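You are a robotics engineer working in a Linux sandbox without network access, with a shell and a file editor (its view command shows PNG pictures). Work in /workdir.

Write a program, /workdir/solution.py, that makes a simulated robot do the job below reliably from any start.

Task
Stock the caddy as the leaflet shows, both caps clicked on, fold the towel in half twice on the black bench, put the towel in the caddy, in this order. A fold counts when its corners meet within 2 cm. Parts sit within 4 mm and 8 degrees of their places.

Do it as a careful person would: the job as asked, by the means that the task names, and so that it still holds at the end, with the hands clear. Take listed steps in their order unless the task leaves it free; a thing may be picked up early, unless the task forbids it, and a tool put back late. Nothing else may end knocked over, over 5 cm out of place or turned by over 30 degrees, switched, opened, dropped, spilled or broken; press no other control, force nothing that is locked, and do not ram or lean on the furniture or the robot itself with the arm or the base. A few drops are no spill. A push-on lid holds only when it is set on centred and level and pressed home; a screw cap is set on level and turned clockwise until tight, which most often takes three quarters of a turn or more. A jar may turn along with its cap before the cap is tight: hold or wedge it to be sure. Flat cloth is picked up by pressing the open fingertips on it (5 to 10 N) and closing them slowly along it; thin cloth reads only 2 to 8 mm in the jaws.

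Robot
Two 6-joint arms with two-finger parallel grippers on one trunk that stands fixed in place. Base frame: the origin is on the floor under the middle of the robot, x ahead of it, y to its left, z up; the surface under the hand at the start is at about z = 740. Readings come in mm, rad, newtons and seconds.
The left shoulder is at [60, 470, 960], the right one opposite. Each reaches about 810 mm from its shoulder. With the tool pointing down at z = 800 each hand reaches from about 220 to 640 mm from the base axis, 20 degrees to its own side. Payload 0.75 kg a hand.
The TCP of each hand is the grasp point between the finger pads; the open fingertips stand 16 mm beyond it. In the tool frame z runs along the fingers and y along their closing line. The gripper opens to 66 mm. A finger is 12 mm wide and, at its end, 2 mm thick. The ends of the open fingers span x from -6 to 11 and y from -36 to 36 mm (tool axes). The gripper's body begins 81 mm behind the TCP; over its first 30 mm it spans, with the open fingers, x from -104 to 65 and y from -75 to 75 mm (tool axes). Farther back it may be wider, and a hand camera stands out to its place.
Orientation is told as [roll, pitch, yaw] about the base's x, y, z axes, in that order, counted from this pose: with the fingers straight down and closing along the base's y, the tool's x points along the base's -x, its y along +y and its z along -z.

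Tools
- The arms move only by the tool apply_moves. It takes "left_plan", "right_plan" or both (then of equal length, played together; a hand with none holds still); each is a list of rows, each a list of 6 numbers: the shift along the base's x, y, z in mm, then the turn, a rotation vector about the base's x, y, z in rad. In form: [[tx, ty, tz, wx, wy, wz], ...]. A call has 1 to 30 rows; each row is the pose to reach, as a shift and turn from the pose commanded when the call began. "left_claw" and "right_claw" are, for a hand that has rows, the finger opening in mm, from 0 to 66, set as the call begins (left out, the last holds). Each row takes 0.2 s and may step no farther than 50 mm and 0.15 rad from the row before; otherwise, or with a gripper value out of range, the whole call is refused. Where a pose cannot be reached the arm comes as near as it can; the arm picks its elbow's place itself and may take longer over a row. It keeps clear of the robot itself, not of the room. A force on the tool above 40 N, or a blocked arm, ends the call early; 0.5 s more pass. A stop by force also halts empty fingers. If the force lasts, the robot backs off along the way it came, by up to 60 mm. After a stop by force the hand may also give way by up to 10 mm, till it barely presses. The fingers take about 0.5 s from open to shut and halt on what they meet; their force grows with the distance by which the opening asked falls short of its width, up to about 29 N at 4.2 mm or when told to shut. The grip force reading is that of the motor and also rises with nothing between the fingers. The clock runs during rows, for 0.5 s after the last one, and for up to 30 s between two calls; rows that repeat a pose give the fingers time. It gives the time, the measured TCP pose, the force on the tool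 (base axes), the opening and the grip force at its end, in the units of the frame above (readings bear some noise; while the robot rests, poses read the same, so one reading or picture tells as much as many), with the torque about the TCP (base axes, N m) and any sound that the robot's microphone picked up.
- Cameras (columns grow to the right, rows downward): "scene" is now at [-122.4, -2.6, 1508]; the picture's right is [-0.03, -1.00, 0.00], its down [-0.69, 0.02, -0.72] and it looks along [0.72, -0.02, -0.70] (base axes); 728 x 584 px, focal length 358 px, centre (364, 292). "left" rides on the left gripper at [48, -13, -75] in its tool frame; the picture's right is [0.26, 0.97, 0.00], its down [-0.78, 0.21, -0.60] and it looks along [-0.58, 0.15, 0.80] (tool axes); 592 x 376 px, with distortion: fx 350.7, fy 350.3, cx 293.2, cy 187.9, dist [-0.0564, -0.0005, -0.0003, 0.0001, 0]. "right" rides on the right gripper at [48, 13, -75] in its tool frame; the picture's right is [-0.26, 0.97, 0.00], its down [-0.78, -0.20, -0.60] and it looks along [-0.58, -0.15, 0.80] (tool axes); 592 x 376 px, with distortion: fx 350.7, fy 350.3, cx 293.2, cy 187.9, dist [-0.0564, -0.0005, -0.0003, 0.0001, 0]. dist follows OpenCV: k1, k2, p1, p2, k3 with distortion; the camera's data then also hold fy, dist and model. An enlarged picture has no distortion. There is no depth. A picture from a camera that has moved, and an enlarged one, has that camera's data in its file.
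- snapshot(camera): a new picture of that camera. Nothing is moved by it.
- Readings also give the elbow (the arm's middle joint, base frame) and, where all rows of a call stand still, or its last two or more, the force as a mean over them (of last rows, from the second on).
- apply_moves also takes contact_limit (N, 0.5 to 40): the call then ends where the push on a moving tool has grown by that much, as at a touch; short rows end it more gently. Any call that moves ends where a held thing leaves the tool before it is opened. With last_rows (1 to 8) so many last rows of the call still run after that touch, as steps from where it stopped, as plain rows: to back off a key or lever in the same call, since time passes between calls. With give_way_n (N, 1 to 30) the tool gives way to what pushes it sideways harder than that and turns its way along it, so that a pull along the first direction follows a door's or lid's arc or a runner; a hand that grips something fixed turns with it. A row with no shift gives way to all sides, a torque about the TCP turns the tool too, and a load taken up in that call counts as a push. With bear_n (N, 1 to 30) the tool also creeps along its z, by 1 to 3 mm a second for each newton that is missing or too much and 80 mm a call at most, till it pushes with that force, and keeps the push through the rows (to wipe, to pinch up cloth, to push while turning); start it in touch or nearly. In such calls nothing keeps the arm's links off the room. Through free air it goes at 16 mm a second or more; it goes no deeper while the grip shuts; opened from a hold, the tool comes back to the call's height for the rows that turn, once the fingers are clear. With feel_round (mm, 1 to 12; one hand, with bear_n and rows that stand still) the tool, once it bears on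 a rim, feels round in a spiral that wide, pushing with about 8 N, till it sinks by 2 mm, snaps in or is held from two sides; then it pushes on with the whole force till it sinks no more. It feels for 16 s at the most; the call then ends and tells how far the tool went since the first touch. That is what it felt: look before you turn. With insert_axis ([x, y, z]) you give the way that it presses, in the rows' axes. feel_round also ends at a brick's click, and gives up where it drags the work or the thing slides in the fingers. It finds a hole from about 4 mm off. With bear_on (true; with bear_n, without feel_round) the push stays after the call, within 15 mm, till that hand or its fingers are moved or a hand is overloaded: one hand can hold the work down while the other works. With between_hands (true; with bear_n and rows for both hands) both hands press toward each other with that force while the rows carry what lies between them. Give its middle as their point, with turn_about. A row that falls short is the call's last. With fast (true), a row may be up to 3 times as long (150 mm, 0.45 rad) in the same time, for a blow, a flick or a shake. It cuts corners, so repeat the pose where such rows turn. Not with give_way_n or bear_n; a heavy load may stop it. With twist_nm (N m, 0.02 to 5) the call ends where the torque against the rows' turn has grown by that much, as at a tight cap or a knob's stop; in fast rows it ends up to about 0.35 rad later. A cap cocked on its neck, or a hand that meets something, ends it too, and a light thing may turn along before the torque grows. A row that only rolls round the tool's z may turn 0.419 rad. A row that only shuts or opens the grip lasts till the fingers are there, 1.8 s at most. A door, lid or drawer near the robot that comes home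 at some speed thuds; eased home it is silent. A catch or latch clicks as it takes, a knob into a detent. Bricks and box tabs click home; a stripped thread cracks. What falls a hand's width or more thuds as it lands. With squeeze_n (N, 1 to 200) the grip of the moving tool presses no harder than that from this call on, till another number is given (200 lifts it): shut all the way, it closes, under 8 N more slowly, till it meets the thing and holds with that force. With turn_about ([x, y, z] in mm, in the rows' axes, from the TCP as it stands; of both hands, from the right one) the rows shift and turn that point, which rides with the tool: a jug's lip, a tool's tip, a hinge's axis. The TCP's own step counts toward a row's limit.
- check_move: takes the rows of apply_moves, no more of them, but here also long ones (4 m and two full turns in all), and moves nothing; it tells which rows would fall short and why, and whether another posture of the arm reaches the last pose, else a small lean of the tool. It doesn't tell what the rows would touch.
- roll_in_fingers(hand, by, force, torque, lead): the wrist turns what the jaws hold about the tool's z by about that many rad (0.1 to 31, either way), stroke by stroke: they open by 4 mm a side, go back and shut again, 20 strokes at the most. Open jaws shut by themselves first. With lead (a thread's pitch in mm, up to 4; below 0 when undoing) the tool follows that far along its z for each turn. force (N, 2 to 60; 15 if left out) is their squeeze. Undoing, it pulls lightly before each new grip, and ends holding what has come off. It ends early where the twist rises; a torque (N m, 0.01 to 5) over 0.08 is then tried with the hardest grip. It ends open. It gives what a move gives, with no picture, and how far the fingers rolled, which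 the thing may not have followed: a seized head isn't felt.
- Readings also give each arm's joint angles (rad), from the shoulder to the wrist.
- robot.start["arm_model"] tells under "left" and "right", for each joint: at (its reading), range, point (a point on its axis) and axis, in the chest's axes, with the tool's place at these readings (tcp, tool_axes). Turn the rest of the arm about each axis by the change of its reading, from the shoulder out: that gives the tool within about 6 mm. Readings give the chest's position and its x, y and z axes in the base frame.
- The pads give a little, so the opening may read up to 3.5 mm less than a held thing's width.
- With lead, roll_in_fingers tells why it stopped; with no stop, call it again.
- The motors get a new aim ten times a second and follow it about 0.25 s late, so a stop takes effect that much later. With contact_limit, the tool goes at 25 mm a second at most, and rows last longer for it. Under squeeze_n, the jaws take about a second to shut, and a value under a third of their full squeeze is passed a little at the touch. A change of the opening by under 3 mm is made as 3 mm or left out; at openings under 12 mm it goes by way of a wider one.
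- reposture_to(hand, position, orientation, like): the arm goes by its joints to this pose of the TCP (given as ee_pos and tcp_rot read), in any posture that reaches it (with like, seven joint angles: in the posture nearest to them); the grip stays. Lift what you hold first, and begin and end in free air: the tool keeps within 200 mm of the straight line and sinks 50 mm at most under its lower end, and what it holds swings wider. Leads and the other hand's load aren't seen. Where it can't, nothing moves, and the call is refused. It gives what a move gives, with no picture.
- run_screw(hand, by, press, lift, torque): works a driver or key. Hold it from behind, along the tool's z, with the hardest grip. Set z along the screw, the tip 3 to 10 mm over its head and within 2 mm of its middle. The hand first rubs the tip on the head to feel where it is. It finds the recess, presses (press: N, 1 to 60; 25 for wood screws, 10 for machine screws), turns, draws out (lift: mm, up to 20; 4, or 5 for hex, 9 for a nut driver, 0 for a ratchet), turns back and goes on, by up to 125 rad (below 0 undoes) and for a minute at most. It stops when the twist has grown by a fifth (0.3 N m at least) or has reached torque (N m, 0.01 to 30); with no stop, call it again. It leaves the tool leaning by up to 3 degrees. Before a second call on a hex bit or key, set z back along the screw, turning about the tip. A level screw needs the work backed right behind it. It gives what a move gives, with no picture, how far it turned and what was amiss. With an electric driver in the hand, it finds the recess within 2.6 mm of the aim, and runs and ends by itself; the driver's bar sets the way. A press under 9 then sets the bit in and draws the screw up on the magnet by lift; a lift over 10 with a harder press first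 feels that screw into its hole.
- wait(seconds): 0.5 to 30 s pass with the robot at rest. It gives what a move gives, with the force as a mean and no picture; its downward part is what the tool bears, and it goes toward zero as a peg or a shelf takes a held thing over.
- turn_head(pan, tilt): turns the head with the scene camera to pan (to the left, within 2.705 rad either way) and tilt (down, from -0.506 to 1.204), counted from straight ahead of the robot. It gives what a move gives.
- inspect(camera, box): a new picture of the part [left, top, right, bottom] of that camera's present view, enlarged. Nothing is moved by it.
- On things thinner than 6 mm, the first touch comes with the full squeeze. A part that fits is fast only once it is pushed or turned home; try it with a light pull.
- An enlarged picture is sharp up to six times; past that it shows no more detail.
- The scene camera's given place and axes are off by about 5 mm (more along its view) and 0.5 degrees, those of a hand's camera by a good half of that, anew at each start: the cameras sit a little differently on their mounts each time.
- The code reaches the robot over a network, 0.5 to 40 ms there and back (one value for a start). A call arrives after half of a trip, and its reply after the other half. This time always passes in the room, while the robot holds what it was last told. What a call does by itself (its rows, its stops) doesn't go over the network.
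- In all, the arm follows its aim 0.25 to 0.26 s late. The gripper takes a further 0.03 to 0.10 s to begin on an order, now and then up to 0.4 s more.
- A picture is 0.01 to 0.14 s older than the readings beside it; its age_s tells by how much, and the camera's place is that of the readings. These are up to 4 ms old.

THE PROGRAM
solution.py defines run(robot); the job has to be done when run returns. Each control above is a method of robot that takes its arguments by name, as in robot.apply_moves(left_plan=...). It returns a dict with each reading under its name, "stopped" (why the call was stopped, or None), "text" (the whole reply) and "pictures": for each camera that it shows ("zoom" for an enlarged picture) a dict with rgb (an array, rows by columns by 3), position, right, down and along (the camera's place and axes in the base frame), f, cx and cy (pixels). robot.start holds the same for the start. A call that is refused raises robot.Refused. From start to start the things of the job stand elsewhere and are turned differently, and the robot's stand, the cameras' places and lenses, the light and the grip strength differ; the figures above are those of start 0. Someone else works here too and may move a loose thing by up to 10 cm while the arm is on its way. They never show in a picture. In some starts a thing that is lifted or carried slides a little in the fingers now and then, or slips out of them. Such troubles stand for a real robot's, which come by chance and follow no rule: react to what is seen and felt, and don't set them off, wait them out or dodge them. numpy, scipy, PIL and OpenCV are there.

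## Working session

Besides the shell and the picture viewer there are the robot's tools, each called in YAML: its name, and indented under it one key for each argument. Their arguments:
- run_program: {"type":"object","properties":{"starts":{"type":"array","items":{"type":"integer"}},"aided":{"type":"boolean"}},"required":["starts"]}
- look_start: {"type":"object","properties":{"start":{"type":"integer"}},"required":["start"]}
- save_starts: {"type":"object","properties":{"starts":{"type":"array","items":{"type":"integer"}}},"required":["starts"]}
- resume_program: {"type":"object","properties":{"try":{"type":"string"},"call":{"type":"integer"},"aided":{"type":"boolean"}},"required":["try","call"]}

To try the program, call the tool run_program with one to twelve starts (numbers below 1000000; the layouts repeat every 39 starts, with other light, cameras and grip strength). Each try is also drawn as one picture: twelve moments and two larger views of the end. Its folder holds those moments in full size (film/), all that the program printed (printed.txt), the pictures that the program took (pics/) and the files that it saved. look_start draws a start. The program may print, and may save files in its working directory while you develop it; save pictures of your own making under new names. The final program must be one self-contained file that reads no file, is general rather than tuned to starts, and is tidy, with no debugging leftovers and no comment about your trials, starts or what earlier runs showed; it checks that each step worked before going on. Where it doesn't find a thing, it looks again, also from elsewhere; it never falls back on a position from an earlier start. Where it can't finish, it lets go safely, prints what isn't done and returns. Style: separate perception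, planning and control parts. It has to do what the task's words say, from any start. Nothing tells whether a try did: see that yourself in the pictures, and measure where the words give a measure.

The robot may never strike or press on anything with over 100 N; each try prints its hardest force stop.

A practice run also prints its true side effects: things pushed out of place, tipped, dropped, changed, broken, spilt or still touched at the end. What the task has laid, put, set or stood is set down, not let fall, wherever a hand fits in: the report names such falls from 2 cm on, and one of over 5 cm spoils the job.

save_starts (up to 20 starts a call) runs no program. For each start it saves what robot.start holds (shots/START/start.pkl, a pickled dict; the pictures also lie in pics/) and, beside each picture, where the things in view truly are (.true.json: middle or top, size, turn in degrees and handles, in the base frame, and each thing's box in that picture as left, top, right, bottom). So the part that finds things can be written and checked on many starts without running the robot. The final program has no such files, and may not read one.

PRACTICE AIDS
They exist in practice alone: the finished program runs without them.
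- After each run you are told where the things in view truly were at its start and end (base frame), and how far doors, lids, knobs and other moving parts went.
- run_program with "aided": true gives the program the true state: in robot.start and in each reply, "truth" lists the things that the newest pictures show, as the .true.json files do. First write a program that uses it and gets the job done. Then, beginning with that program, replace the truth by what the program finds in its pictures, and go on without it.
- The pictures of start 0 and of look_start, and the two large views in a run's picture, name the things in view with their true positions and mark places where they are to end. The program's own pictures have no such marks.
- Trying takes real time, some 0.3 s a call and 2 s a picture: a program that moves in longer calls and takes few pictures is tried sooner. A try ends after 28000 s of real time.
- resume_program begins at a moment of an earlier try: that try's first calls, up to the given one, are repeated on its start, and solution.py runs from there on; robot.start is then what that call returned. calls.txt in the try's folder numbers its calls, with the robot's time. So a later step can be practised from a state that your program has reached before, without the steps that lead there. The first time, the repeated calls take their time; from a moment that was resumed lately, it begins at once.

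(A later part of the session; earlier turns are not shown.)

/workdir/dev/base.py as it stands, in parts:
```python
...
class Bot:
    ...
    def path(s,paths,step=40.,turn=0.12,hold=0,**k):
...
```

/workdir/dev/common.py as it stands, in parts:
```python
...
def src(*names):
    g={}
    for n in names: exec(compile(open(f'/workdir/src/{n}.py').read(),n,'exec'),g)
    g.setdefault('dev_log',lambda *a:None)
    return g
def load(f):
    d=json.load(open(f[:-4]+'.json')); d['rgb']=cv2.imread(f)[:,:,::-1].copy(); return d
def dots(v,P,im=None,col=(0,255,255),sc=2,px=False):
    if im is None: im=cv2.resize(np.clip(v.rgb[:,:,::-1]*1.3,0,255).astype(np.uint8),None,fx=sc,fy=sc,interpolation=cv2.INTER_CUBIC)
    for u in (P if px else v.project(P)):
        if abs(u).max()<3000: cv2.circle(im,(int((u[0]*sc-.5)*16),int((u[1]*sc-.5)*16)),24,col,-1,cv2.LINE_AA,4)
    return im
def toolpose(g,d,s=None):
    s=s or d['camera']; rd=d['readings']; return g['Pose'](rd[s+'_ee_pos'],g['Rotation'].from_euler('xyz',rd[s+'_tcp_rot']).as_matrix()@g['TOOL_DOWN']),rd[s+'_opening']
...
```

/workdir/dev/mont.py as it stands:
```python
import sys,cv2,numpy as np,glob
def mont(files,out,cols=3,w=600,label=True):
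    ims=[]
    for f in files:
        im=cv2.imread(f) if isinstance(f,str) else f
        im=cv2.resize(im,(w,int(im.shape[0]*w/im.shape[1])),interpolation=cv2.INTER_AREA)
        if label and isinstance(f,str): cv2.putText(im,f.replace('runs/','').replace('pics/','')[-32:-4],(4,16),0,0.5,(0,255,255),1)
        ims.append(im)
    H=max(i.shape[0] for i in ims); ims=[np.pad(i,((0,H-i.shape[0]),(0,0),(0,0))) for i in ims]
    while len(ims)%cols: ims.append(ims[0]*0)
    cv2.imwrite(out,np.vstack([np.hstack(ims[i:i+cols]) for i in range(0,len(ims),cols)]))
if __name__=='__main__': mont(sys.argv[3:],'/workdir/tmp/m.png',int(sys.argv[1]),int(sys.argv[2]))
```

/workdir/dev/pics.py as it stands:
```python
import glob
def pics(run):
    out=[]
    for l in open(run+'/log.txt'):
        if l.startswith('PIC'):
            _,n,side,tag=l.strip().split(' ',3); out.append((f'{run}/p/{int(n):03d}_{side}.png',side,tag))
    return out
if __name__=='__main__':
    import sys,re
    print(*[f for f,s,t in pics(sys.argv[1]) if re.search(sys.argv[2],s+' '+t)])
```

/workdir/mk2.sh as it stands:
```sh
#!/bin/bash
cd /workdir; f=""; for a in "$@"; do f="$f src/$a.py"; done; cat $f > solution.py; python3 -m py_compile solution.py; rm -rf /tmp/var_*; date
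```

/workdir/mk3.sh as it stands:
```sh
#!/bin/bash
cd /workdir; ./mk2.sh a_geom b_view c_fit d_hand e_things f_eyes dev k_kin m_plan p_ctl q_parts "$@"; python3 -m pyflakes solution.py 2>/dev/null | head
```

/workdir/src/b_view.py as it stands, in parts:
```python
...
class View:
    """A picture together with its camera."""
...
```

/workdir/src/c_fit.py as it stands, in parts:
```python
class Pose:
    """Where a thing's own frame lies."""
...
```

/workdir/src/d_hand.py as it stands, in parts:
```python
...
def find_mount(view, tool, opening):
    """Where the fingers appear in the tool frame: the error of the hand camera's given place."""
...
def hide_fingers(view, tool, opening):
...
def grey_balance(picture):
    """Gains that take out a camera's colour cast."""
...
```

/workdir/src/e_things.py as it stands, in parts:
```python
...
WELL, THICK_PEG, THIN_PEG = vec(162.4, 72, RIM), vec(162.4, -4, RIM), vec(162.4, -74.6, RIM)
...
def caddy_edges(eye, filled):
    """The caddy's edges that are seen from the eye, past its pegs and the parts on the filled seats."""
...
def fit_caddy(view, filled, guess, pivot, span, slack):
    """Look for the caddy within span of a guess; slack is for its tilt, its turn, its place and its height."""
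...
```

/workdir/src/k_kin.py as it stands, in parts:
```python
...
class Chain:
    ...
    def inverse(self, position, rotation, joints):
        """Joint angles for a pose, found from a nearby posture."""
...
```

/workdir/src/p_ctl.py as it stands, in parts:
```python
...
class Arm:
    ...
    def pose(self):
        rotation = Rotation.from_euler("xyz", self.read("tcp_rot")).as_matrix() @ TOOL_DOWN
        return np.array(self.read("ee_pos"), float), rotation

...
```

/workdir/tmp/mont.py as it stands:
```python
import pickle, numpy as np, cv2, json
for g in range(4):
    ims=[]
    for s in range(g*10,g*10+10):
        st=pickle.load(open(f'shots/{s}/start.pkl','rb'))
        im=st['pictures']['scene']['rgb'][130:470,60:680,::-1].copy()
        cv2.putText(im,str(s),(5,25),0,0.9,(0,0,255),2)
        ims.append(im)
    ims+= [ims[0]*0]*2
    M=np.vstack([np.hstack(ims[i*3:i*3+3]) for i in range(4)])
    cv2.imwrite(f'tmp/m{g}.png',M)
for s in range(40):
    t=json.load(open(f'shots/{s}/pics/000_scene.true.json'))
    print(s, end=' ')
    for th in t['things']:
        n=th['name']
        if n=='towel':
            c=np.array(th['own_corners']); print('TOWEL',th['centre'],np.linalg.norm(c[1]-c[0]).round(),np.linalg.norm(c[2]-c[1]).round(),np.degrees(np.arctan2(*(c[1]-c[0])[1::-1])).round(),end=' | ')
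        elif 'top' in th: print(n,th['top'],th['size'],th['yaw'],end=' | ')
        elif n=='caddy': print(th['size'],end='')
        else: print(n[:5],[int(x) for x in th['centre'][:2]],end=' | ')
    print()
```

```bash
cd /workdir; grep -v '^ #' runs/027_start23/log.txt | grep -v '^survey\|^scene caddy' | cut -c1-200 | sed 's/, /,/g; s/\.0\b//g' | awk 'NR<=60 || (NR>125 && NR<200)'
```

```text
LEAFLET 7
mount left [-0.05,-2.86,2.76]
mount right [0.05,1.74,-4.88]
hand caddy [405.4,-383.9,744.6] yaw 2.9 tilt 2.8 q 0.86 0.93 280 d [-4.64,10.07,-3.22] true [410,-375,744] -90
track [411.2,-384.3,739.8] yaw -0.3 tilt 0.5 q 0.88 1 536 true [410,-375,744] -90
skew [1.33,-2.46,-3.26] caddy [412.1,-375.2,740.8]
scene brush [295.2,252.7,740] d [-0.34,-0.03,0.01] q 0.97 0.99 79 tilt 0.3 ERR [4.22,-5.25,0] 0
check every row is in reach
grasp left brush [295.2,252.7,740] yaw -0.75 lean 0 shift 0
below brush [288.4,265.4,742.2] d [-6.81,12.68,2.22] q 1 1 50 tilt 1.6 ERR [-2.58,7.42,2.22] 0
settled 0 [1.23]
below brush [288.8,265.7,741.5] d [0.38,0.26,-0.71] q 1 0.99 75 tilt 2.7 ERR [-2.21,7.68,1.51] 0
settled 1 [0.78]
sight brush [290.5,265.9,741.6] d [1.71,0.21,0.1] q 1 0.99 79 tilt 2.6 ERR [-0.49,7.89,1.61] 0
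miss [1.28,0.03,0.21]
relay [348.5,2.7,747.4] lean 0
carry at 25.4
held brush [0.4,-0.9,51] d [-0.12,-0.88,-0.41] dax [-1.35,1.35,0.03] q 1 0.91 51 true [345,-7,760] 1
let go brush [348.5,2.3,747.8] d [0.67,0.41,0.35] q 1 0.93 80 tilt 2.9 ERR [2.46,10.34,2.78] 0
scene brush [347.9,-14.6,746] d [-4.79,-5.54,0.01] q 0.98 0.86 80 tilt 0.3 ERR [1.89,-6.58,1.01] 0
scene brush [348,-14.5,746] d [1.13,0.11,0.01] q 0.96 0.87 80 tilt 0.2 ERR [1.95,-6.47,1.01] 0
grasp right brush [348,-14.5,746] yaw 1.01 lean 0 shift 0
below brush [348.3,-15.2,746.5] d [0.37,-0.73,0.5] q 0.95 0.95 74 tilt 1.3 ERR [2.32,-7.19,1.51] 0
settled 0 [0.74]
below brush [348.4,-14.9,745.1] d [0.04,0.26,-1.38] q 0.95 0.94 75 tilt 1.5 ERR [2.36,-6.94,0.13] 0
settled 0 [1.29]
sight brush [348.6,-13.6,745] d [0.27,1.38,-0.18] q 0.95 0.91 79 tilt 1.6 ERR [2.64,-5.56,-0.05] 0
miss [0.8,0.33,0.35]
carry at 48.8
held brush [1.2,-0.5,49.7] d [0.25,-0.54,-1.48] dax [-0.64,0.7,0.01] q 0.98 0.96 53 true [492,-301,790] 0
track [411.2,-384.4,739.8] yaw -0.3 tilt 0.6 q 0.75 0.94 536 true [410,-375,744] -90
settled 3 [0.92]
held brush [1.4,-0.9,50.2] d [0.23,-0.38,0.57] dax [-0.9,0.19,0.02] q 0.94 0.99 54 true [575,-303,777] 2
above [410.4,-377.5,740.4] yaw 0.3 tilt 0.1 q 0.8 0.93 118 d [-1.78,-0.5,-0.14] true [410,-375,744] -90
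line up miss [2.7,-0.2,25.4] tilt 0.8
true miss [2.6,0,25] 2
settled 1 [0.72]
held brush [1.8,-0.8,50.7] d [0.41,0.12,0.48] dax [-0.5,-0.04,0.01] q 0.94 0.99 54 true [571,-303,776] 1
above [409.8,-377.8,739.8] yaw 0.4 tilt 0.2 q 0.81 0.96 115 d [-0.54,0.04,-0.47] true [410,-375,744] -90
line up miss [0,-0.3,24.5] tilt 0.39
true miss [-1.4,0,24] 1
lower 21 lag [0.6,1.09,0.96]
lower 13 lag [-0.42,0.5,-0.24]
lower 11 lag [-0.22,0.51,1.66]
let go brush [571.4,-304.2,752.8] d [-0.03,-0.11,0.06] q 0.92 0.97 80 tilt 1 ERR [1.4,-1.24,0.81] 0
true miss [-2.4,0,0] 0
hand caddy [412,-375.5,739] yaw -0.4 tilt 0.2 q 0.9 1 240 d [-0.27,-0.43,-1.13] true [410,-375,744] -90
track [411.2,-384.4,739.9] yaw -0.3 tilt 0.6 q 0.83 0.98 512 true [410,-375,744] -90
skew [1.38,-2.22,-3.27] caddy [411.4,-375.3,739.4]
RES seated bru [-2.35,-0.05,0.41] 0.37 0.9 0.65
scene red tape [753.4,223,740] d [-0.04,-0.15,0.01] q 0.53 0.96 96 tilt 0.5 ERR [9.41,-7.03,0.52] 0
grasp left red tape [753.4,223,740] yaw -0.33 lean 0.8 shift 0
below red tape [735.8,243.8,734] d [-15.74,8.75,-7.38] q 0.64 0.75 66 tilt 1.1 ERR [-8.16,13.75,-5.5] 0
settled 0 [2.1]
below red tape [746.7,242.5,731.4] d [10.83,-1.26,-6.98] q 0.99 1 96 tilt 3 ERR [2.67,12.49,-8.1] 0
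settled 2 [5.19]
below red tape [745.5,241.2,732.1] d [-1.2,-1.25,-3.23] q 1 1 79 tilt 3 ERR [1.47,11.24,-7.35] 0
settled 1 [1.86]
sight red tape [748,240.6,732.8] d [2.55,-0.63,0.42] q 0.96 0.78 93 tilt 3.7 ERR [4.02,10.61,-6.7] 0
miss [3.23,0.74,1.48]
carry at 47.6
held blue tape [0.2,0.3,20.2] d [-2.65,0.34,-0.42] dax [-1.02,0.31,0.02] q 1 0.96 79 true [493,-380,786.5] 0
track [411.5,-384.2,739.7] yaw -0.3 tilt 0.6 q 0.66 0.83 478 true [410,-375,744] -90
settled 3 [1.53]
held blue tape [0.5,0.2,20.7] d [0.28,-0.11,0.41] dax [-0.42,-0.09,0.01] q 0.99 0.9 79 true [575,-380,821.5] 1
above [411.6,-371.7,739.4] yaw -1.2 tilt 0.3 q 0.82 0.79 121 d [-0.11,1.26,0.46] true [410,-375,744] -90
line up miss [0.7,-1.1,33.7] tilt 0.45
true miss [2.6,-1,32.5] 1
lower 69 lag [0.37,-0.88,1.52]
lower 61 lag [-1.17,-0.01,-2.48]
lower 48 lag [-0.91,-0.16,2.62]
let go blue tape [573,-379.6,790.1] d [0.27,-0.01,-0.57] q 0.92 0.88 92 tilt 0.8 ERR [0.04,-0.61,1.56] 0
true miss [0.6,0,-0.5] 0
hand caddy [409.9,-374,743.7] yaw -0.5 tilt 0.8 q 0.86 0.99 180 d [-1.24,1.18,1.89] true [410,-375,744] -90
track [411.2,-384.3,739.8] yaw -0.3 tilt 0.6 q 0.82 0.97 461 true [410,-375,744] -90
skew [1.5,-2.96,-3.26] caddy [411.9,-373.9,742.4]
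RES seated blu [0.59,-0.79,0.16] 1.38 0.99 0.99
scene bag roll [446.8,434.2,740] d [-0.64,-0.83,0.01] q 0.98 1 96 tilt 0.5 ERR [6.81,-3.82,0.01] 0
grasp left bag roll [446.8,434.2,740] yaw -0.07 lean 0 shift 0
below bag roll [434.2,435.8,741.7] d [-4.6,-8.87,1.49] q 1 1 90 tilt 3.5 ERR [-5.79,-2.18,1.75] 0
settled 0 [1.22]
below bag roll [434.5,436.9,741.1] d [0.25,1.05,-0.65] q 0.99 0.98 96 tilt 3.5 ERR [-5.54,-1.13,1.1] 0
settled 0 [1.15]
sight bag roll [436.6,438.7,741] d [2.17,1.85,-0.12] q 0.87 0.72 90 tilt 2.9 ERR [-3.37,0.72,0.97] 0
miss [1.13,2.29,-0.33]
relay [353.4,8,748.1] lean 0
carry at 26.1
held bag roll [0.8,0.1,48.1] d [-0,-0.01,-0.16] dax [-2.72,0.45,0.07] q 0.9 1 72 true [349,-3,761] 2
let go bag roll [348.4,6.9,749.4] d [-4.01,-0.23,2.02] q 0.49 0.7 96 tilt 2.1 ERR [7.42,9.87,3.36] 7
scene bag roll [340.1,-12.2,746] d [-0.29,-0.04,0.01] q 0.99 0.89 96 tilt 0.6 ERR [2.1,-6.2,1] 0
grasp right bag roll [340.1,-12.2,746] yaw 1.02 lean 0 shift 0
below bag roll [340.2,-14.1,745.7] d [0.03,-3.05,-0.23] q 0.96 0.74 96 tilt 2.4 ERR [2.18,-8.07,0.71] 0
settled 2 [1.05]
below bag roll [340.3,-12.8,745.9] d [0.14,1.29,0.15] q 1 0.77 96 tilt 2.3 ERR [2.32,-6.77,0.85] 0
settled 0 [1.05]
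sight bag roll [340.6,-11.9,746] d [0.24,0.87,0.1] q 0.99 0.72 96 tilt 2.2 ERR [2.56,-5.9,0.96] 0
miss [0.4,1.31,-0.84]
carry at 50.4
held bag roll [-0,-0.3,48.1] d [0.53,-0.22,0.57] dax [-2.05,0.26,0.03] q 0.97 1 72 true [491,-449,790] 0
track [411.4,-384.2,739.8] yaw -0.3 tilt 0.5 q 0.8 0.95 461 true [410,-375,744] -90
settled 0 [0.82]
held bag roll [-0,-0.1,47.9] d [0.01,0.2,-0.26] dax [0.02,-0.14,-0] q 0.97 0.99 71 true [574,-450,848] 1
above [413.4,-370.7,739.8] yaw -0.9 tilt 0.1 q 0.92 0.98 118 d [1.4,1.97,-2.39] true [410,-375,744] -90
line up miss [-0.5,-2.4,79.5] tilt 0.21
true miss [1.6,-0.4,78] 1
settled 3 [1.58]
held bag roll [-0,-0.3,48] d [0.01,-0.26,0.15] dax [0.01,0.04,-0] q 0.97 1 72 true [573,-447,844] 2
above [413.2,-371.2,739.5] yaw -1 tilt 0.1 q 0.9 0.99 117 d [-0.17,-0.58,-0.19] true [410,-375,744] -90
line up miss [-0.5,1.6,75.9] tilt 0.26
true miss [0.6,2.6,74] 2
settled 3 [0.79]
held bag roll [0.1,-0.2,48.1] d [0.13,0.19,0.09] dax [-0.03,-0.04,0] q 0.96 0.99 72 true [574,-449,845] 1
above [413.6,-371.1,739.3] yaw -1 tilt 0.2 q 0.91 0.99 113 d [0.4,0.14,-0.08] true [410,-375,744] -90
line up miss [-0.4,-0.7,76] tilt 0.1
true miss [1.6,0.6,75] 1
lower 90.5 lag [-0.31,0.05,1.72]
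lower 82.5 lag [-1.93,-0.64,-4.28]
lower 29 lag [-1.97,-0.58,2.72]
let go bag roll [572,-448.9,771] d [-0.46,0.16,-0.57] q 0.91 0.89 90 tilt 1.3 ERR [1,0.11,0.96] 0
true miss [-1.4,0.6,0] 0
hand caddy [411.9,-373.9,742.7] yaw -0.4 tilt 0.1 q 0.83 0.99 172 d [0.08,0.1,0.06] true [410,-375,744] -90
track [411.2,-384.2,739.8] yaw -0.3 tilt 0.6 q 0.83 0.99 400 true [410,-375,744] -90
skew [1.47,-3.03,-3.26] caddy [412.1,-374,742.5]
RES seated bag [2.14,-2.2,-5.15] 0.37 0.97 0.81
scene bag roll [573.5,-460.9,770] d [-0.54,0.07,0.01] q 0.91 0.88 96 tilt 0.3 ERR [2.47,-11.89,0] 0
grasp right bag roll [573.5,-460.9,770] yaw -1.02 lean 0 shift 0
below bag roll [568.9,-451.4,772.5] d [-3.82,6.89,1.68] q 1 0.84 96 tilt 1.9 ERR [-2.11,-2.4,2.49] 0
settled 0 [2.19]
below bag roll [569.1,-450.6,771.1] d [0.17,0.75,-1.43] q 0.97 0.9 96 tilt 1.9 ERR [-1.94,-1.65,1.06] 0
settled 0 [0.93]
sight bag roll [570,-450.6,771.2] d [0.93,0.07,0.16] q 0.9 0.89 96 tilt 2.1 ERR [-1.01,-1.58,1.22] 0
miss [1.43,0.81,0.42]
carry at 130.5
held bag roll [2.5,-1.5,47.3] d [1.52,-1.55,-0.03] dax [-0.11,2.07,0.03] q 0.97 1 73 true [489,-450,869] 2
```

View /workdir/runs/027_start23/film.png

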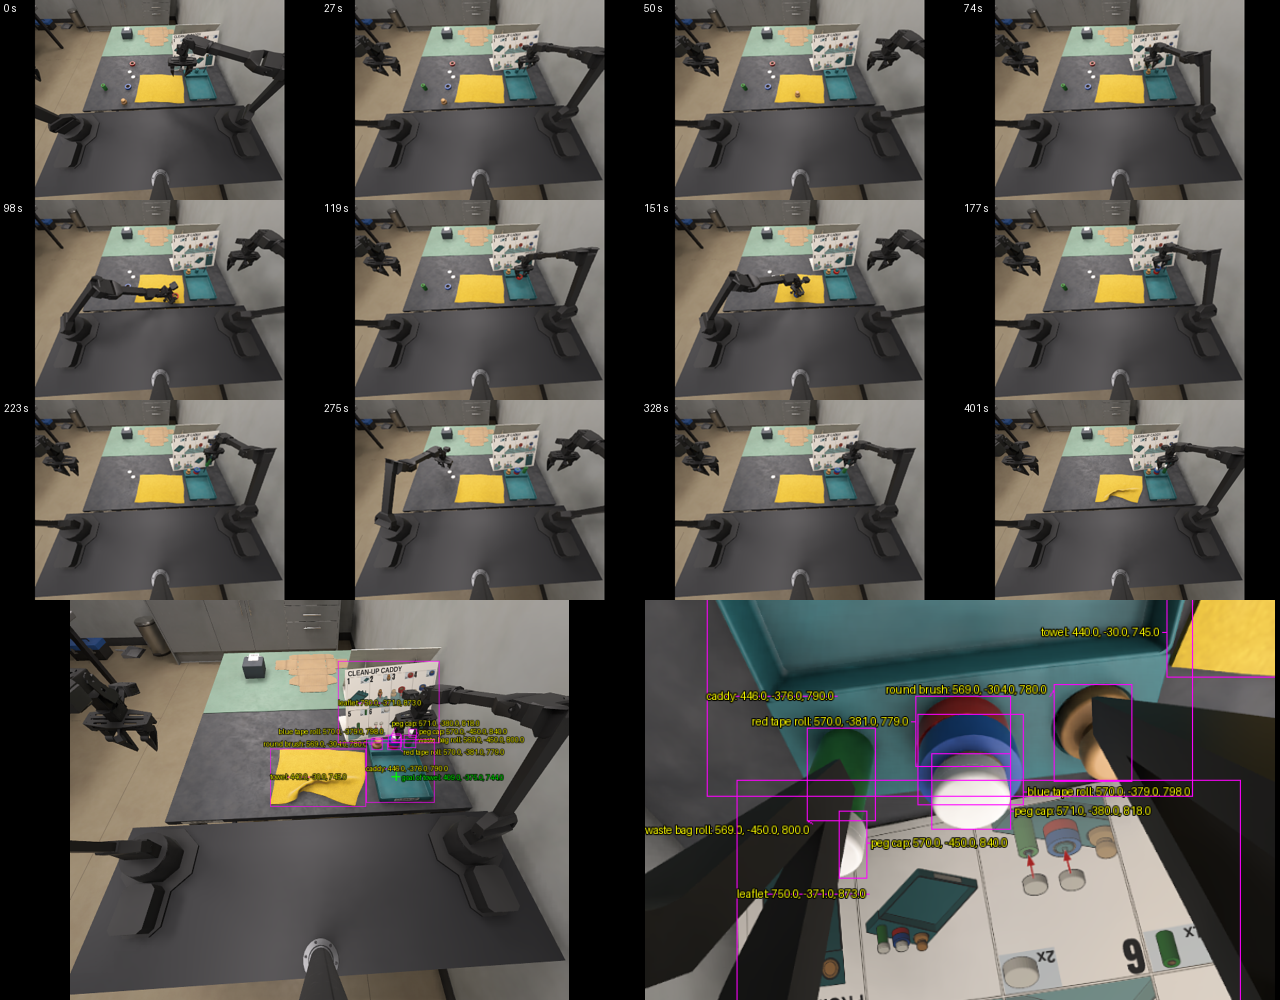

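```bash
cd /workdir && python3 - <<'E'
import json,glob
last=None
for f in sorted(glob.glob('runs/027_start23/p/*.json')):
    d=json.load(open(f)); t=[t for t in (d.get('truth') or []) if t['name']=='towel']
    if t and t[0]['own_corners']!=last: last=t[0]['own_corners']; print(f[-14:],last,t[0]['top_z'])
E
grep -v '^ #' runs/027_start23/log.txt | grep -v '^survey\|^scene caddy' | cut -c1-200 | sed 's/, /,/g; s/\.0\b//g' | awk 'NR>60 && NR<=92'
```

```text
/005_zoom.json [[295.0, 180.0, 743.0], [267.0, -221.0, 743.0], [563.0, -251.0, 743.0], [590.0, 150.0, 743.0]] 746.0
/345_left.json [[297.0, 176.0, 743.0], [271.0, -166.0, 743.0], [554.0, -251.0, 743.0], [593.0, 150.0, 743.0]] 769.0
settled 1 [2.72]
sight red tape [747.4,240.9,732.4] d [-0.66,0.27,-0.37] q 0.96 0.77 96 tilt 3.6 ERR [3.36,10.88,-7.08] 0
miss [-0.64,-1.59,1.61]
relay [330.5,-136.4,747.7] lean 0.8
carry at 25.7
held red tape [11.85,0.21,19.34] d [-0.01,0.2,-0.54] dax [-2.07,1.24,2.24] q 0.86 0.71 81 true [314,-148,768.5] 1
let go red tape [329.9,-134.8,740.8] d [-0.02,0.79,-5.29] q 0.97 0.91 96 tilt 3.1 ERR [14.87,13.2,-4.68] 1
scene red tape [316.8,-155.8,746] d [-11.83,-2.66,0.01] q 0.67 0.88 96 tilt 0.4 ERR [1.84,-7.75,0.51] 1
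scene red tape [316.8,-155.9,746] d [0.64,-0.05,0.01] q 0.69 0.88 96 tilt 0.4 ERR [1.8,-7.85,0.51] 1
check every row is in reach
grasp right red tape [316.8,-155.9,746] yaw 0.89 lean 0 shift 0
below red tape [316,-155.9,747.2] d [-1.41,-0.88,2.16] q 0.95 0.96 86 tilt 2 ERR [1.04,-7.86,1.66] 1
settled 0 [1.45]
below red tape [316.1,-154.1,746.1] d [0.07,1.74,-1.1] q 0.99 0.8 96 tilt 2.6 ERR [1.11,-6.11,0.56] 1
settled 0 [1.28]
sight red tape [316.4,-153.5,746.5] d [0.27,0.61,0.47] q 0.92 0.73 96 tilt 2.7 ERR [1.38,-5.5,1.03] 1
miss [0.45,1.74,1.03]
carry at 47.4
held red tape [-0.7,-0.2,20.6] d [-1.33,-0.18,-0.3] dax [-1.95,-0.34,0.03] q 0.99 1 79 true [491,-380,786.5] 1
track [411.3,-384.3,739.8] yaw -0.4 tilt 0.6 q 0.68 0.84 512 true [410,-375,744] -90
settled 3 [3.23]
held red tape [0.1,0.3,20.4] d [0.73,0.46,-0.12] dax [-0.71,-0.16,0.03] q 0.95 0.98 79 true [571,-381,820.5] 1
above [408.8,-377.2,739.3] yaw 0.8 tilt 0.2 q 0.78 0.76 119 d [-2.6,1.33,0.45] true [410,-375,744] -90
line up miss [-0.1,-2.5,52.5] tilt 1.19
true miss [-1.4,-2,50.5] 1
settled 2 [0.97]
held red tape [0,0.2,20.6] d [-0.05,-0.07,0.12] dax [0.06,-0.08,-0] q 0.96 0.99 79 true [571,-377,823.5] 1
above [410.6,-375,738.9] yaw -0.2 tilt 0.4 q 0.83 0.82 128 d [1.71,-0.67,-0.16] true [410,-375,744] -90
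line up miss [-1.6,1.7,54.8] tilt 0.13
true miss [-1.4,2,53.5] 1
settled 1 [0.31]
held red tape [0,0.2,20.5] d [0.01,-0.02,-0.09] dax [-0.1,-0.05,0] q 0.97 0.99 79 true [573,-380,823.5] 1
```

```bash
cd /workdir && awk '/^ # 33[0-9] /,/^ # 349 /' runs/027_start23/log.txt | cut -c1-220 | sed 's/, /,/g; s/\.0\b//g' | head -50; grep -B2 -A8 "let go bag" runs/027_start23/log.txt | head -12 | cut -c1-200; ls runs/027_start23/p | grep left.png | tail -16 | tr '\n' ' '
```

```text
 # 331 342.4 apply L [560,208.6,784.3] F [1.7,-0.2,2.7] op 52.8  
 # 332 343.1 apply L [558.3,209.6,781.9] F [2.4,-2.5,2.6] op 52.8  
 # 333 343.9 apply L [559.1,213.3,782] F [-10.9,4.8,0.5] op 52.8  
settled 2 [2.75]
below cap [561.9,213.6,742] d [3.32,1.2,-0.63] q 1 1 64 tilt 1 ERR [-0.08,4.63,2.04] 0
 # 335 344.7 apply L [563.3,213.4,783.1] F [-14.3,7.2,1.7] op 52.8  
settled 0 [0.78]
below cap [562,213.6,741.9] d [0.11,-0.06,-0.12] q 1 1 64 tilt 1.1 ERR [0.03,4.58,1.92] 0
 # 337 346 apply L [564.4,211.7,763.3] F [-15.3,6.8,1.4] op 52.8  
settled 0 [1.2]
sight cap [563.1,213.6,741.6] d [1.06,0.05,-0.32] q 0.95 1 64 tilt 1.1 ERR [1.1,4.63,1.6] 0
miss [0.48,1.03,-0.7]
 # 339 347 apply L [566.4,211.7,763.1] F [-3.9,1.2,1.2] op 36.8 {'left_claw': 0,'squeeze_n': 200} 
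relay [354,8.2,747.7] lean 0
carry at 25.7
 # 340 350 apply L [354.6,2.9,787.2] F [-7.5,12.1,1.4] op 36.8  
held cap [2.3,0.1,21] d [-1.73,0.11,-0.49] dax [-0.6,0.92,0.02] q 1 1 46 true [350,-5,763] 0
 # 342 350.9 apply L [354.5,3.5,779.1] F [1.3,-2.3,2.2] op 36.8  
 # 343 351.9 apply L [354.8,5.9,767.9] F [1.2,-4.1,5.8] op 36.8  
 # 344 352.8 apply L [355.1,8,765.4] F [1,-1.8,2.6] op 52.5 {'left_claw': 53} 
let go cap [355.8,6.7,749] d [2.21,-1.11,2.04] q 0.95 1 64 tilt 1.7 ERR [4.76,9.71,2.98] 0
 # 346 353.9 apply L [354.8,7.4,791.9] F [-1.7,0.5,-4.3] op 52.5  
 # 347 358.1 apply L [338.9,480.1,1032.9] F [-0.1,-1.7,-6] op 52.5  
scene cap [354.5,-9.9,746] d [1.83,-0.89,0.01] q 0.98 1 64 tilt 0.2 ERR [3.52,-6.86,0.01] 0
scene caddy [409.5,-384.6,739.8] yaw -0.7 tilt 0.4 q 0.89 1 373 true [408,-375,744] -90
survey cap [358.9,-9.9,740] 0.92
scene cap [358.3,-9.9,740] d [-0.57,0.02,0.01] q 0.67 1 64 tilt 0.2 ERR [7.29,-6.88,-6] 0
grasp right cap [358.3,-9.9,740] yaw 1.65 lean 0 shift 0
 # 352 379.5 apply R [357.8,-7.9,830.6] F [-7.3,-12.2,0.9] op 52.8 {'right_claw': 53} 
below cap [353.2,-10.9,747.7] d [-5.23,-2.18,7.56] q 1 1 64 tilt 0.6 ERR [2.22,-7.9,1.7] 0
 # 354 380.9 apply R [351.9,-9.6,784.1] F [0.9,0.8,1.9] op 52.8  
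settled 0 [1.35]
below cap [353.6,-9.1,746.8] d [0.34,1.77,3.7] q 1 0.99 64 tilt 0.7 ERR [2.55,-6.13,0.85] 0
 # 356 382.1 apply R [352.2,-7.4,765.8] F [-6.6,-10.3,2.7] op 52.8  
settled 0 [1.82]
sight cap [353.8,-8.3,746.9] d [0.25,0.87,0.71] q 0.95 0.99 64 tilt 1.2 ERR [2.8,-5.26,0.85] 0
miss [1.44,1.13,2.05]
 # 358 382.9 apply R [354,-6.3,766.7] F [-4.4,-7.3,0.4] op 52.8  
settled 0 [1.21]
sight cap [353.9,-8,747.2] d [0.08,0.25,0.33] q 0.95 0.99 64 tilt 1.2 ERR [2.88,-5.02,1.19] 0
miss [-0.28,0.28,1.49]
 # 360 383.9 apply R [355.1,-4.7,767.4] F [0.4,-0.6,-0.1] op 36.8 {'right_claw': 0,'squeeze_n': 200} 
carry at 48.7
 # 361 387.6 apply R [491.3,-380.4,808.8] F [-8.6,-1.5,1.9] op 36.8  
held cap [2.5,-0.2,20.3] d [-0.77,-0.24,0.15] dax [-1.33,0.08,0.02] q 1 1 46 true [489,-380,787] 1
track [409.6,-384.7,739.8] yaw -0.7 tilt 0.5 q 0.72 0.88 373 true [408,-375,744] -90
 # 364 389.7 apply R [574.5,-381.5,854.2] F [-12.1,-1.6,1.1] op 36.8  
 # 365 390.7 apply R [573.5,-382,844.9] F [1.4,0.8,2.9] op 36.8  
 # 366 391.4 apply R [572.8,-382.2,843] F [-11.6,-2.7,1] op 36.8  
 # 367 392.1 apply R [574.8,-381.3,844.5] F [-1.6,-0.9,-5.1] op 36.8  
 # 196 198.8 apply L [353.0, 6.4, 795.4] F [0.8, -2.3, 4.7] op 29.7  
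 # 197 199.7 apply L [353.2, 7.7, 793.8] F [0.6, -2.8, 3.2] op 46.9 {'left_claw': 47.0} 
let go bag roll [348.4, 6.9, 749.4] d [-4.01, -0.23, 2.02] q 0.49 0.7 96 tilt 2.1 ERR [7.42, 9.87, 3.36] 7
 # 199 201.1 apply L [353.2, 8.3, 833.5] F [0.5, -0.2, -4.7] op 46.9  
 # 200 205.0 apply L [339.3, 481.6, 1029.4] F [-0.5, -1.9, -3.7] op 46.9  
scene caddy [411.4, -384.1, 739.8] yaw -0.4 tilt 0.4 q 0.9 1.0 461 true [410.0, -375.0, 744.0] -90.0
survey cap [637.2, 240.8, 740.0] 0.62 cap [569.7, 202.7, 740.0] 0.6 bag roll [340.4, -12.2, 746.0] 0.73
scene bag roll [340.1, -12.2, 746.0] d [-0.29, -0.04, 0.01] q 0.99 0.89 96 tilt 0.6 ERR [2.1, -6.2, 1.0] 0
grasp right bag roll [340.1, -12.2, 746.0] yaw 1.02 lean 0.0 shift 0.0
 # 204 210.9 apply R [341.3, -9.3, 843.6] F [-6.3, -10.5, 0.3] op 46.5 {'right_claw': 47} 
below bag roll [340.2, -14.1, 745.7] d [0.03, -3.05, -0.23] q 0.96 0.74 96 tilt 2.4 ERR [2.18, -8.07, 0.71] 0
--
189_left.png 191_left.png 194_left.png 198_left.png 276_left.png 278_left.png 281_left.png 283_left.png 286_left.png 290_left.png 330_left.png 334_left.png 336_left.png 338_left.png 341_left.png 345_left.png 
```

```bash
cd /workdir && ls runs/027_start23/p/*zoom.png | tail -9 | tr '\n' ' '; python3 dev/mont.py 3 640 runs/027_start23/p/{328_zoom,341_left,345_left,348_zoom,349_zoom,198_left}.png; python3 - <<'E'
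import json,glob
for f in sorted(glob.glob('runs/027_start23/p/3[2-5]*.json')):
    d=json.load(open(f)); t=[t for t in (d.get('truth') or []) if t['name']=='towel']
    print(f[-14:],t and t[0]['own_corners'][1],t and t[0]['top_z'],end='; ')
E
```

```text
runs/027_start23/p/326_zoom.png runs/027_start23/p/327_zoom.png runs/027_start23/p/328_zoom.png runs/027_start23/p/348_zoom.png runs/027_start23/p/349_zoom.png runs/027_start23/p/350_zoom.png runs/027_start23/p/351_zoom.png runs/027_start23/p/363_zoom.png runs/027_start23/p/378_zoom.png 323_right.json [267.0, -221.0, 743.0] 746.0; /324_zoom.json [267.0, -221.0, 743.0] 746.0; /326_zoom.json [267.0, -221.0, 743.0] 746.0; /327_zoom.json [267.0, -221.0, 743.0] 746.0; /328_zoom.json [267.0, -221.0, 743.0] 746.0; /330_left.json [267.0, -221.0, 743.0] 746.0; /334_left.json [267.0, -221.0, 743.0] 746.0; /336_left.json [267.0, -221.0, 743.0] 746.0; /338_left.json [267.0, -221.0, 743.0] 746.0; /341_left.json [267.0, -221.0, 743.0] 746.0; /345_left.json [271.0, -166.0, 743.0] 769.0; /348_zoom.json [271.0, -166.0, 743.0] 770.0; /349_zoom.json [271.0, -166.0, 743.0] 770.0; /350_zoom.json [271.0, -166.0, 743.0] 770.0; /351_zoom.json [271.0, -166.0, 743.0] 770.0; 353_right.json [271.0, -166.0, 743.0] 770.0; 355_right.json [271.0, -166.0, 743.0] 770.0; 357_right.json [271.0, -166.0, 743.0] 768.0; 359_right.json [271.0, -166.0, 743.0] 769.0; 
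```

View /workdir/tmp/m.png

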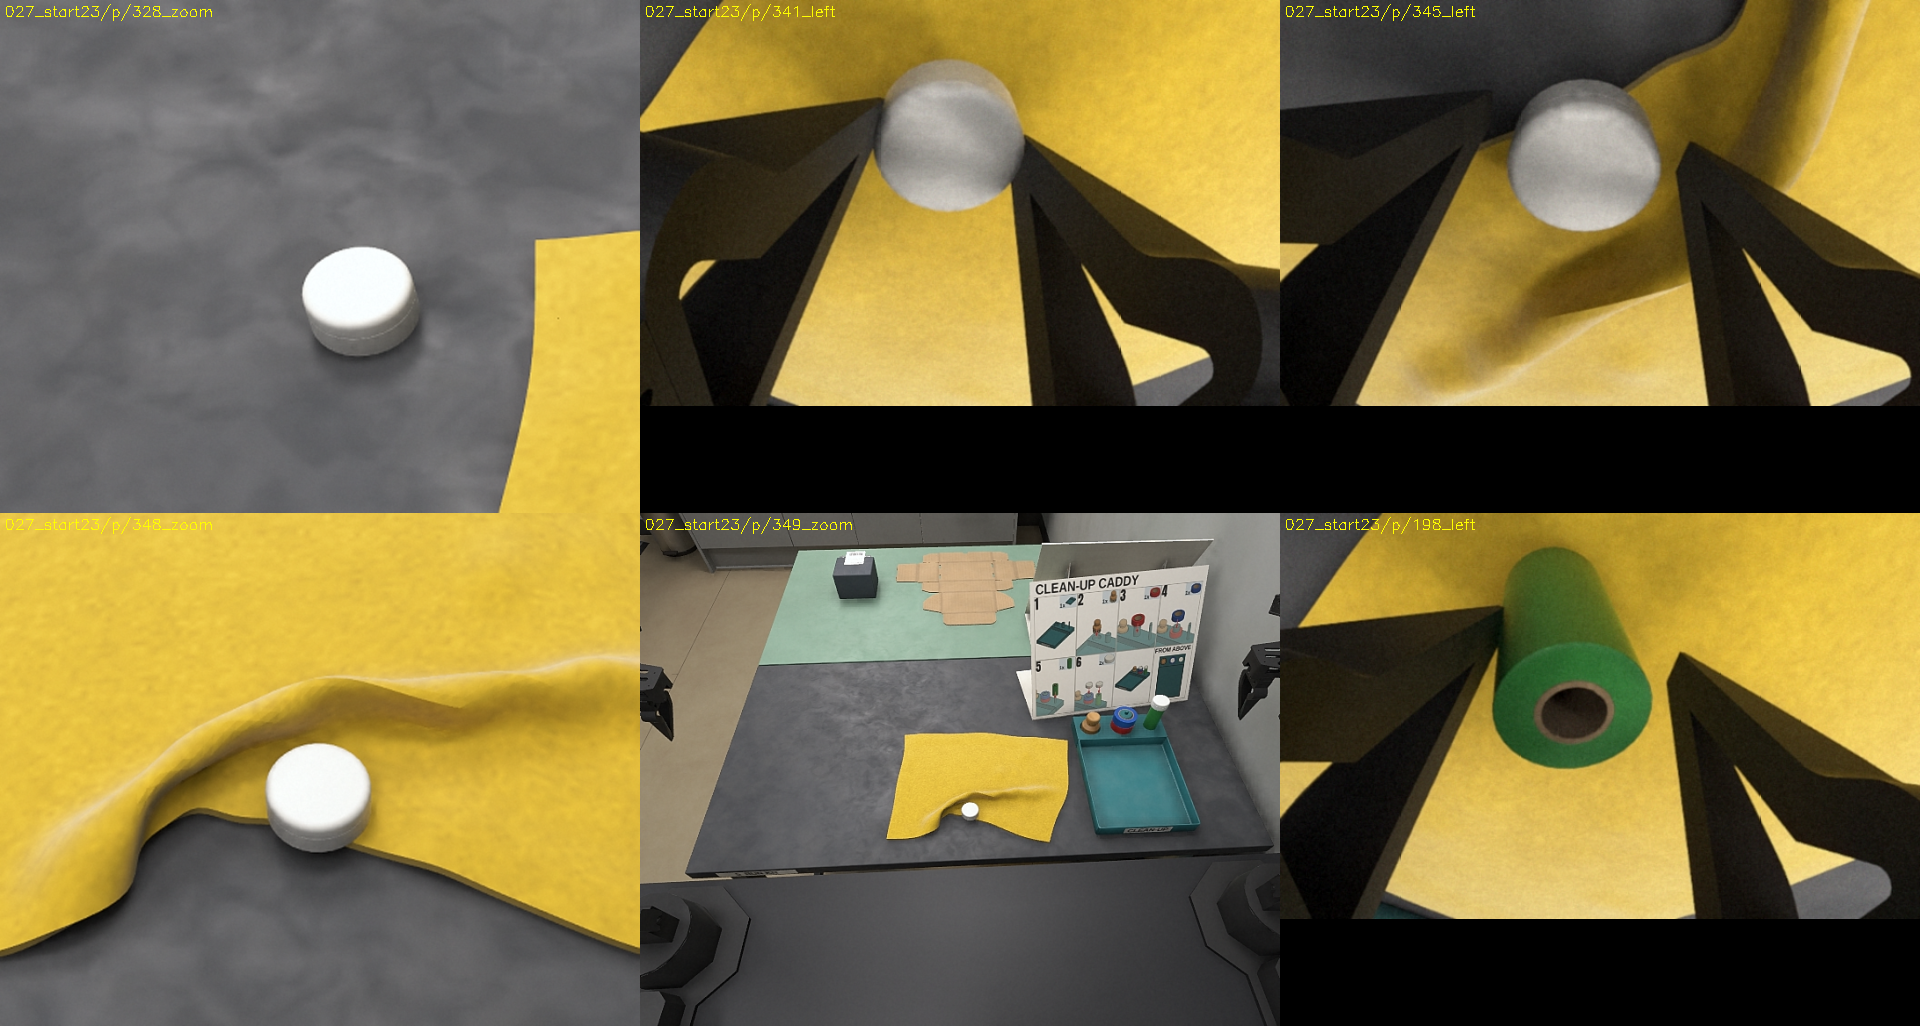

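```bash
cd /workdir && cat > src/x_w.py <<'E'
def run(robot):
    for k in range(5):
        r=robot.snapshot(camera='left'); t=[t for t in r['truth'] if t['name']=='towel']; print(k,t and (t[0]['own_corners'][1],t[0]['top_z']))
        r=robot.wait(seconds=0.7); print(r['time_s'],r['left_ee_pos'])
E
./mk2.sh a_geom x_w; sed -n '340,346p' runs/027_start23/calls.txt | cut -c1-150
```

```text
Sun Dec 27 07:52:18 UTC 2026
340 350.0 s apply_moves
341 350.0 s snapshot
342 350.9 s apply_moves
343 351.9 s apply_moves
344 352.8 s apply_moves
345 352.8 s snapshot
346 353.9 s apply_moves
```

resume_program:
  try: "027_start23"
  call: 342
  aided: true

```text
start 23: the program ran to its end; ended at 357 s after 10 calls; force stops 0; side effects: caddy cap1 is still touched; picture: runs/028_start23/film.png
truly, at the start (base frame, mm): round brush middle [291.0, 258.0, 768.0], turned -108.0 degrees; red tape roll middle [744.0, 230.0, 749.0], turned -55.0 degrees; blue tape roll middle [450.0, 245.0, 749.0], turned 56.0 degrees; waste bag roll middle [440.0, 438.0, 770.0], turned -33.0 degrees; peg cap middle [629.0, 247.0, 748.0], turned -99.0 degrees; peg cap middle [562.0, 209.0, 748.0], turned -4.0 degrees; towel middle [432.0, -39.0, 743.0], its own corners [[295.0, 180.0, 743.0], [267.0, -221.0, 743.0], [563.0, -251.0, 743.0], [590.0, 150.0, 743.0]], 100% lying open; black bench top [564.0, -30.0, 740.0], turned 0.0 degrees; caddy top [410.0, -375.0, 744.0], turned -90.0 degrees; caddy middle [448.0, -375.0, 790.0], turned -90.0 degrees
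truly, at the end (base frame, mm): round brush middle [569.0, -304.0, 780.0], turned -160.0 degrees; red tape roll middle [570.0, -381.0, 779.0], turned -142.0 degrees; blue tape roll middle [570.0, -381.0, 798.0], turned -17.0 degrees; waste bag roll middle [569.0, -450.0, 800.0], turned -85.0 degrees; peg cap middle [570.0, -450.0, 840.0], turned 172.0 degrees; peg cap middle [349.0, -3.0, 761.0], turned -35.0 degrees; towel middle [432.0, -39.0, 743.0], its own corners [[295.0, 180.0, 743.0], [267.0, -221.0, 743.0], [563.0, -251.0, 743.0], [590.0, 150.0, 743.0]], 100% lying open; black bench top [564.0, -30.0, 740.0], turned 0.0 degrees; caddy top [408.0, -375.0, 744.0], turned -90.0 degrees; caddy middle [446.0, -376.0, 790.0], turned -90.0 degrees
truly, parts that move: mailer tuck flap turns from 90 (shut) to 0 (open) degrees: -0 at the start, -0 to -0 on the way, -0 at the end
0 ([267.0, -221.0, 743.0], 746.0)
352.2 [353.9, 4.0, 778.1]
1 ([267.0, -221.0, 743.0], 746.0)
353.4 [353.9, 4.2, 777.7]
2 ([267.0, -221.0, 743.0], 746.0)
354.6 [354.1, 4.6, 777.3]
3 ([267.0, -221.0, 743.0], 746.0)
355.8 [354.3, 4.9, 777.1]
4 ([267.0, -221.0, 743.0], 746.0)
357.0 [354.4, 5.1, 776.9]
```

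```bash
cd /workdir; cat runs/028*/printed.txt; cat > tmp/cf.py <<'E'
import sys; sys.path.insert(0,'dev')
from common import *
G=src('a_geom','b_view','c_fit','d_hand','e_things'); globals().update(G)
def hv(f,mount=None):
    d=load(f); s=d['camera']; run=f.split('/p/')[0]; st=int(run.split('start')[1].split('_')[0])
    S=pickle.load(open(f'shots/{st}/start.pkl','rb')); v=View(d,grey_balance(S['pictures'][s])); T,op=toolpose(G,d)
    m=find_mount(View(load(sorted(glob.glob(run+f'/p/*{s}.png'))[0])),*toolpose(G,load(sorted(glob.glob(run+f'/p/*{s}.png'))[0])))
    fix=T@m.inverse()@T.inverse(); v.eye,v.axes=fix(v.eye),fix.axes@v.axes; hide_fingers(v,T,op); v.tool=T; v.d=d; return v
if __name__=='__main__':
  ims=[]
  for f,g in [('runs/027_start10/p/017_right.png',(408,-409)),('runs/027_start23/p/017_right.png',(411,-384))]:
    v=hv(f); s=fit_caddy(v,[],Pose([*g,740]),THICK_PEG,36,(.06,.06,12,8)); print(s.foot,s.share)
    ims.append(dots(v,s.pose(caddy_edges(s.pose.inverse()(v.eye),[])[:,:3])))
  mont(ims,'tmp/m.png',2,950)
E
python3 tmp/cf.py
```

```text
0 ([267.0, -221.0, 743.0], 746.0)
352.2 [353.9, 4.0, 778.1]
1 ([267.0, -221.0, 743.0], 746.0)
353.4 [353.9, 4.2, 777.7]
2 ([267.0, -221.0, 743.0], 746.0)
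354.6 [354.1, 4.6, 777.3]
3 ([267.0, -221.0, 743.0], 746.0)
355.8 [354.3, 4.9, 777.1]
4 ([267.0, -221.0, 743.0], 746.0)
357.0 [354.4, 5.1, 776.9]
[ 408.41 -423.1   732.99] 0.5021645021645021
[ 405.62 -383.93  743.87] 0.8464285714285714
```

View /workdir/tmp/m.png

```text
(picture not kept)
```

```bash
cd /workdir; cat > src/x_w.py <<'E'
def run(robot):
    for k in range(14):
        r=robot.apply_moves(left_plan=[[0,0,-2,0,0,0]]); p=r['left_ee_pos']; F=r['left_force']
        r=robot.snapshot(camera='left'); t=[t for t in r['truth'] if t['name']=='towel']; c=[t for t in r['truth'] if t['name']=='peg cap']
        print(k,p,F,t and (t[0]['own_corners'][1],t[0]['top_z']),[(x['foot_top_z'],x['tilt']) for x in c if abs(x['centre'][1])<100])
E
./mk2.sh a_geom x_w
```

```text
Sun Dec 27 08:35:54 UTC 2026
```

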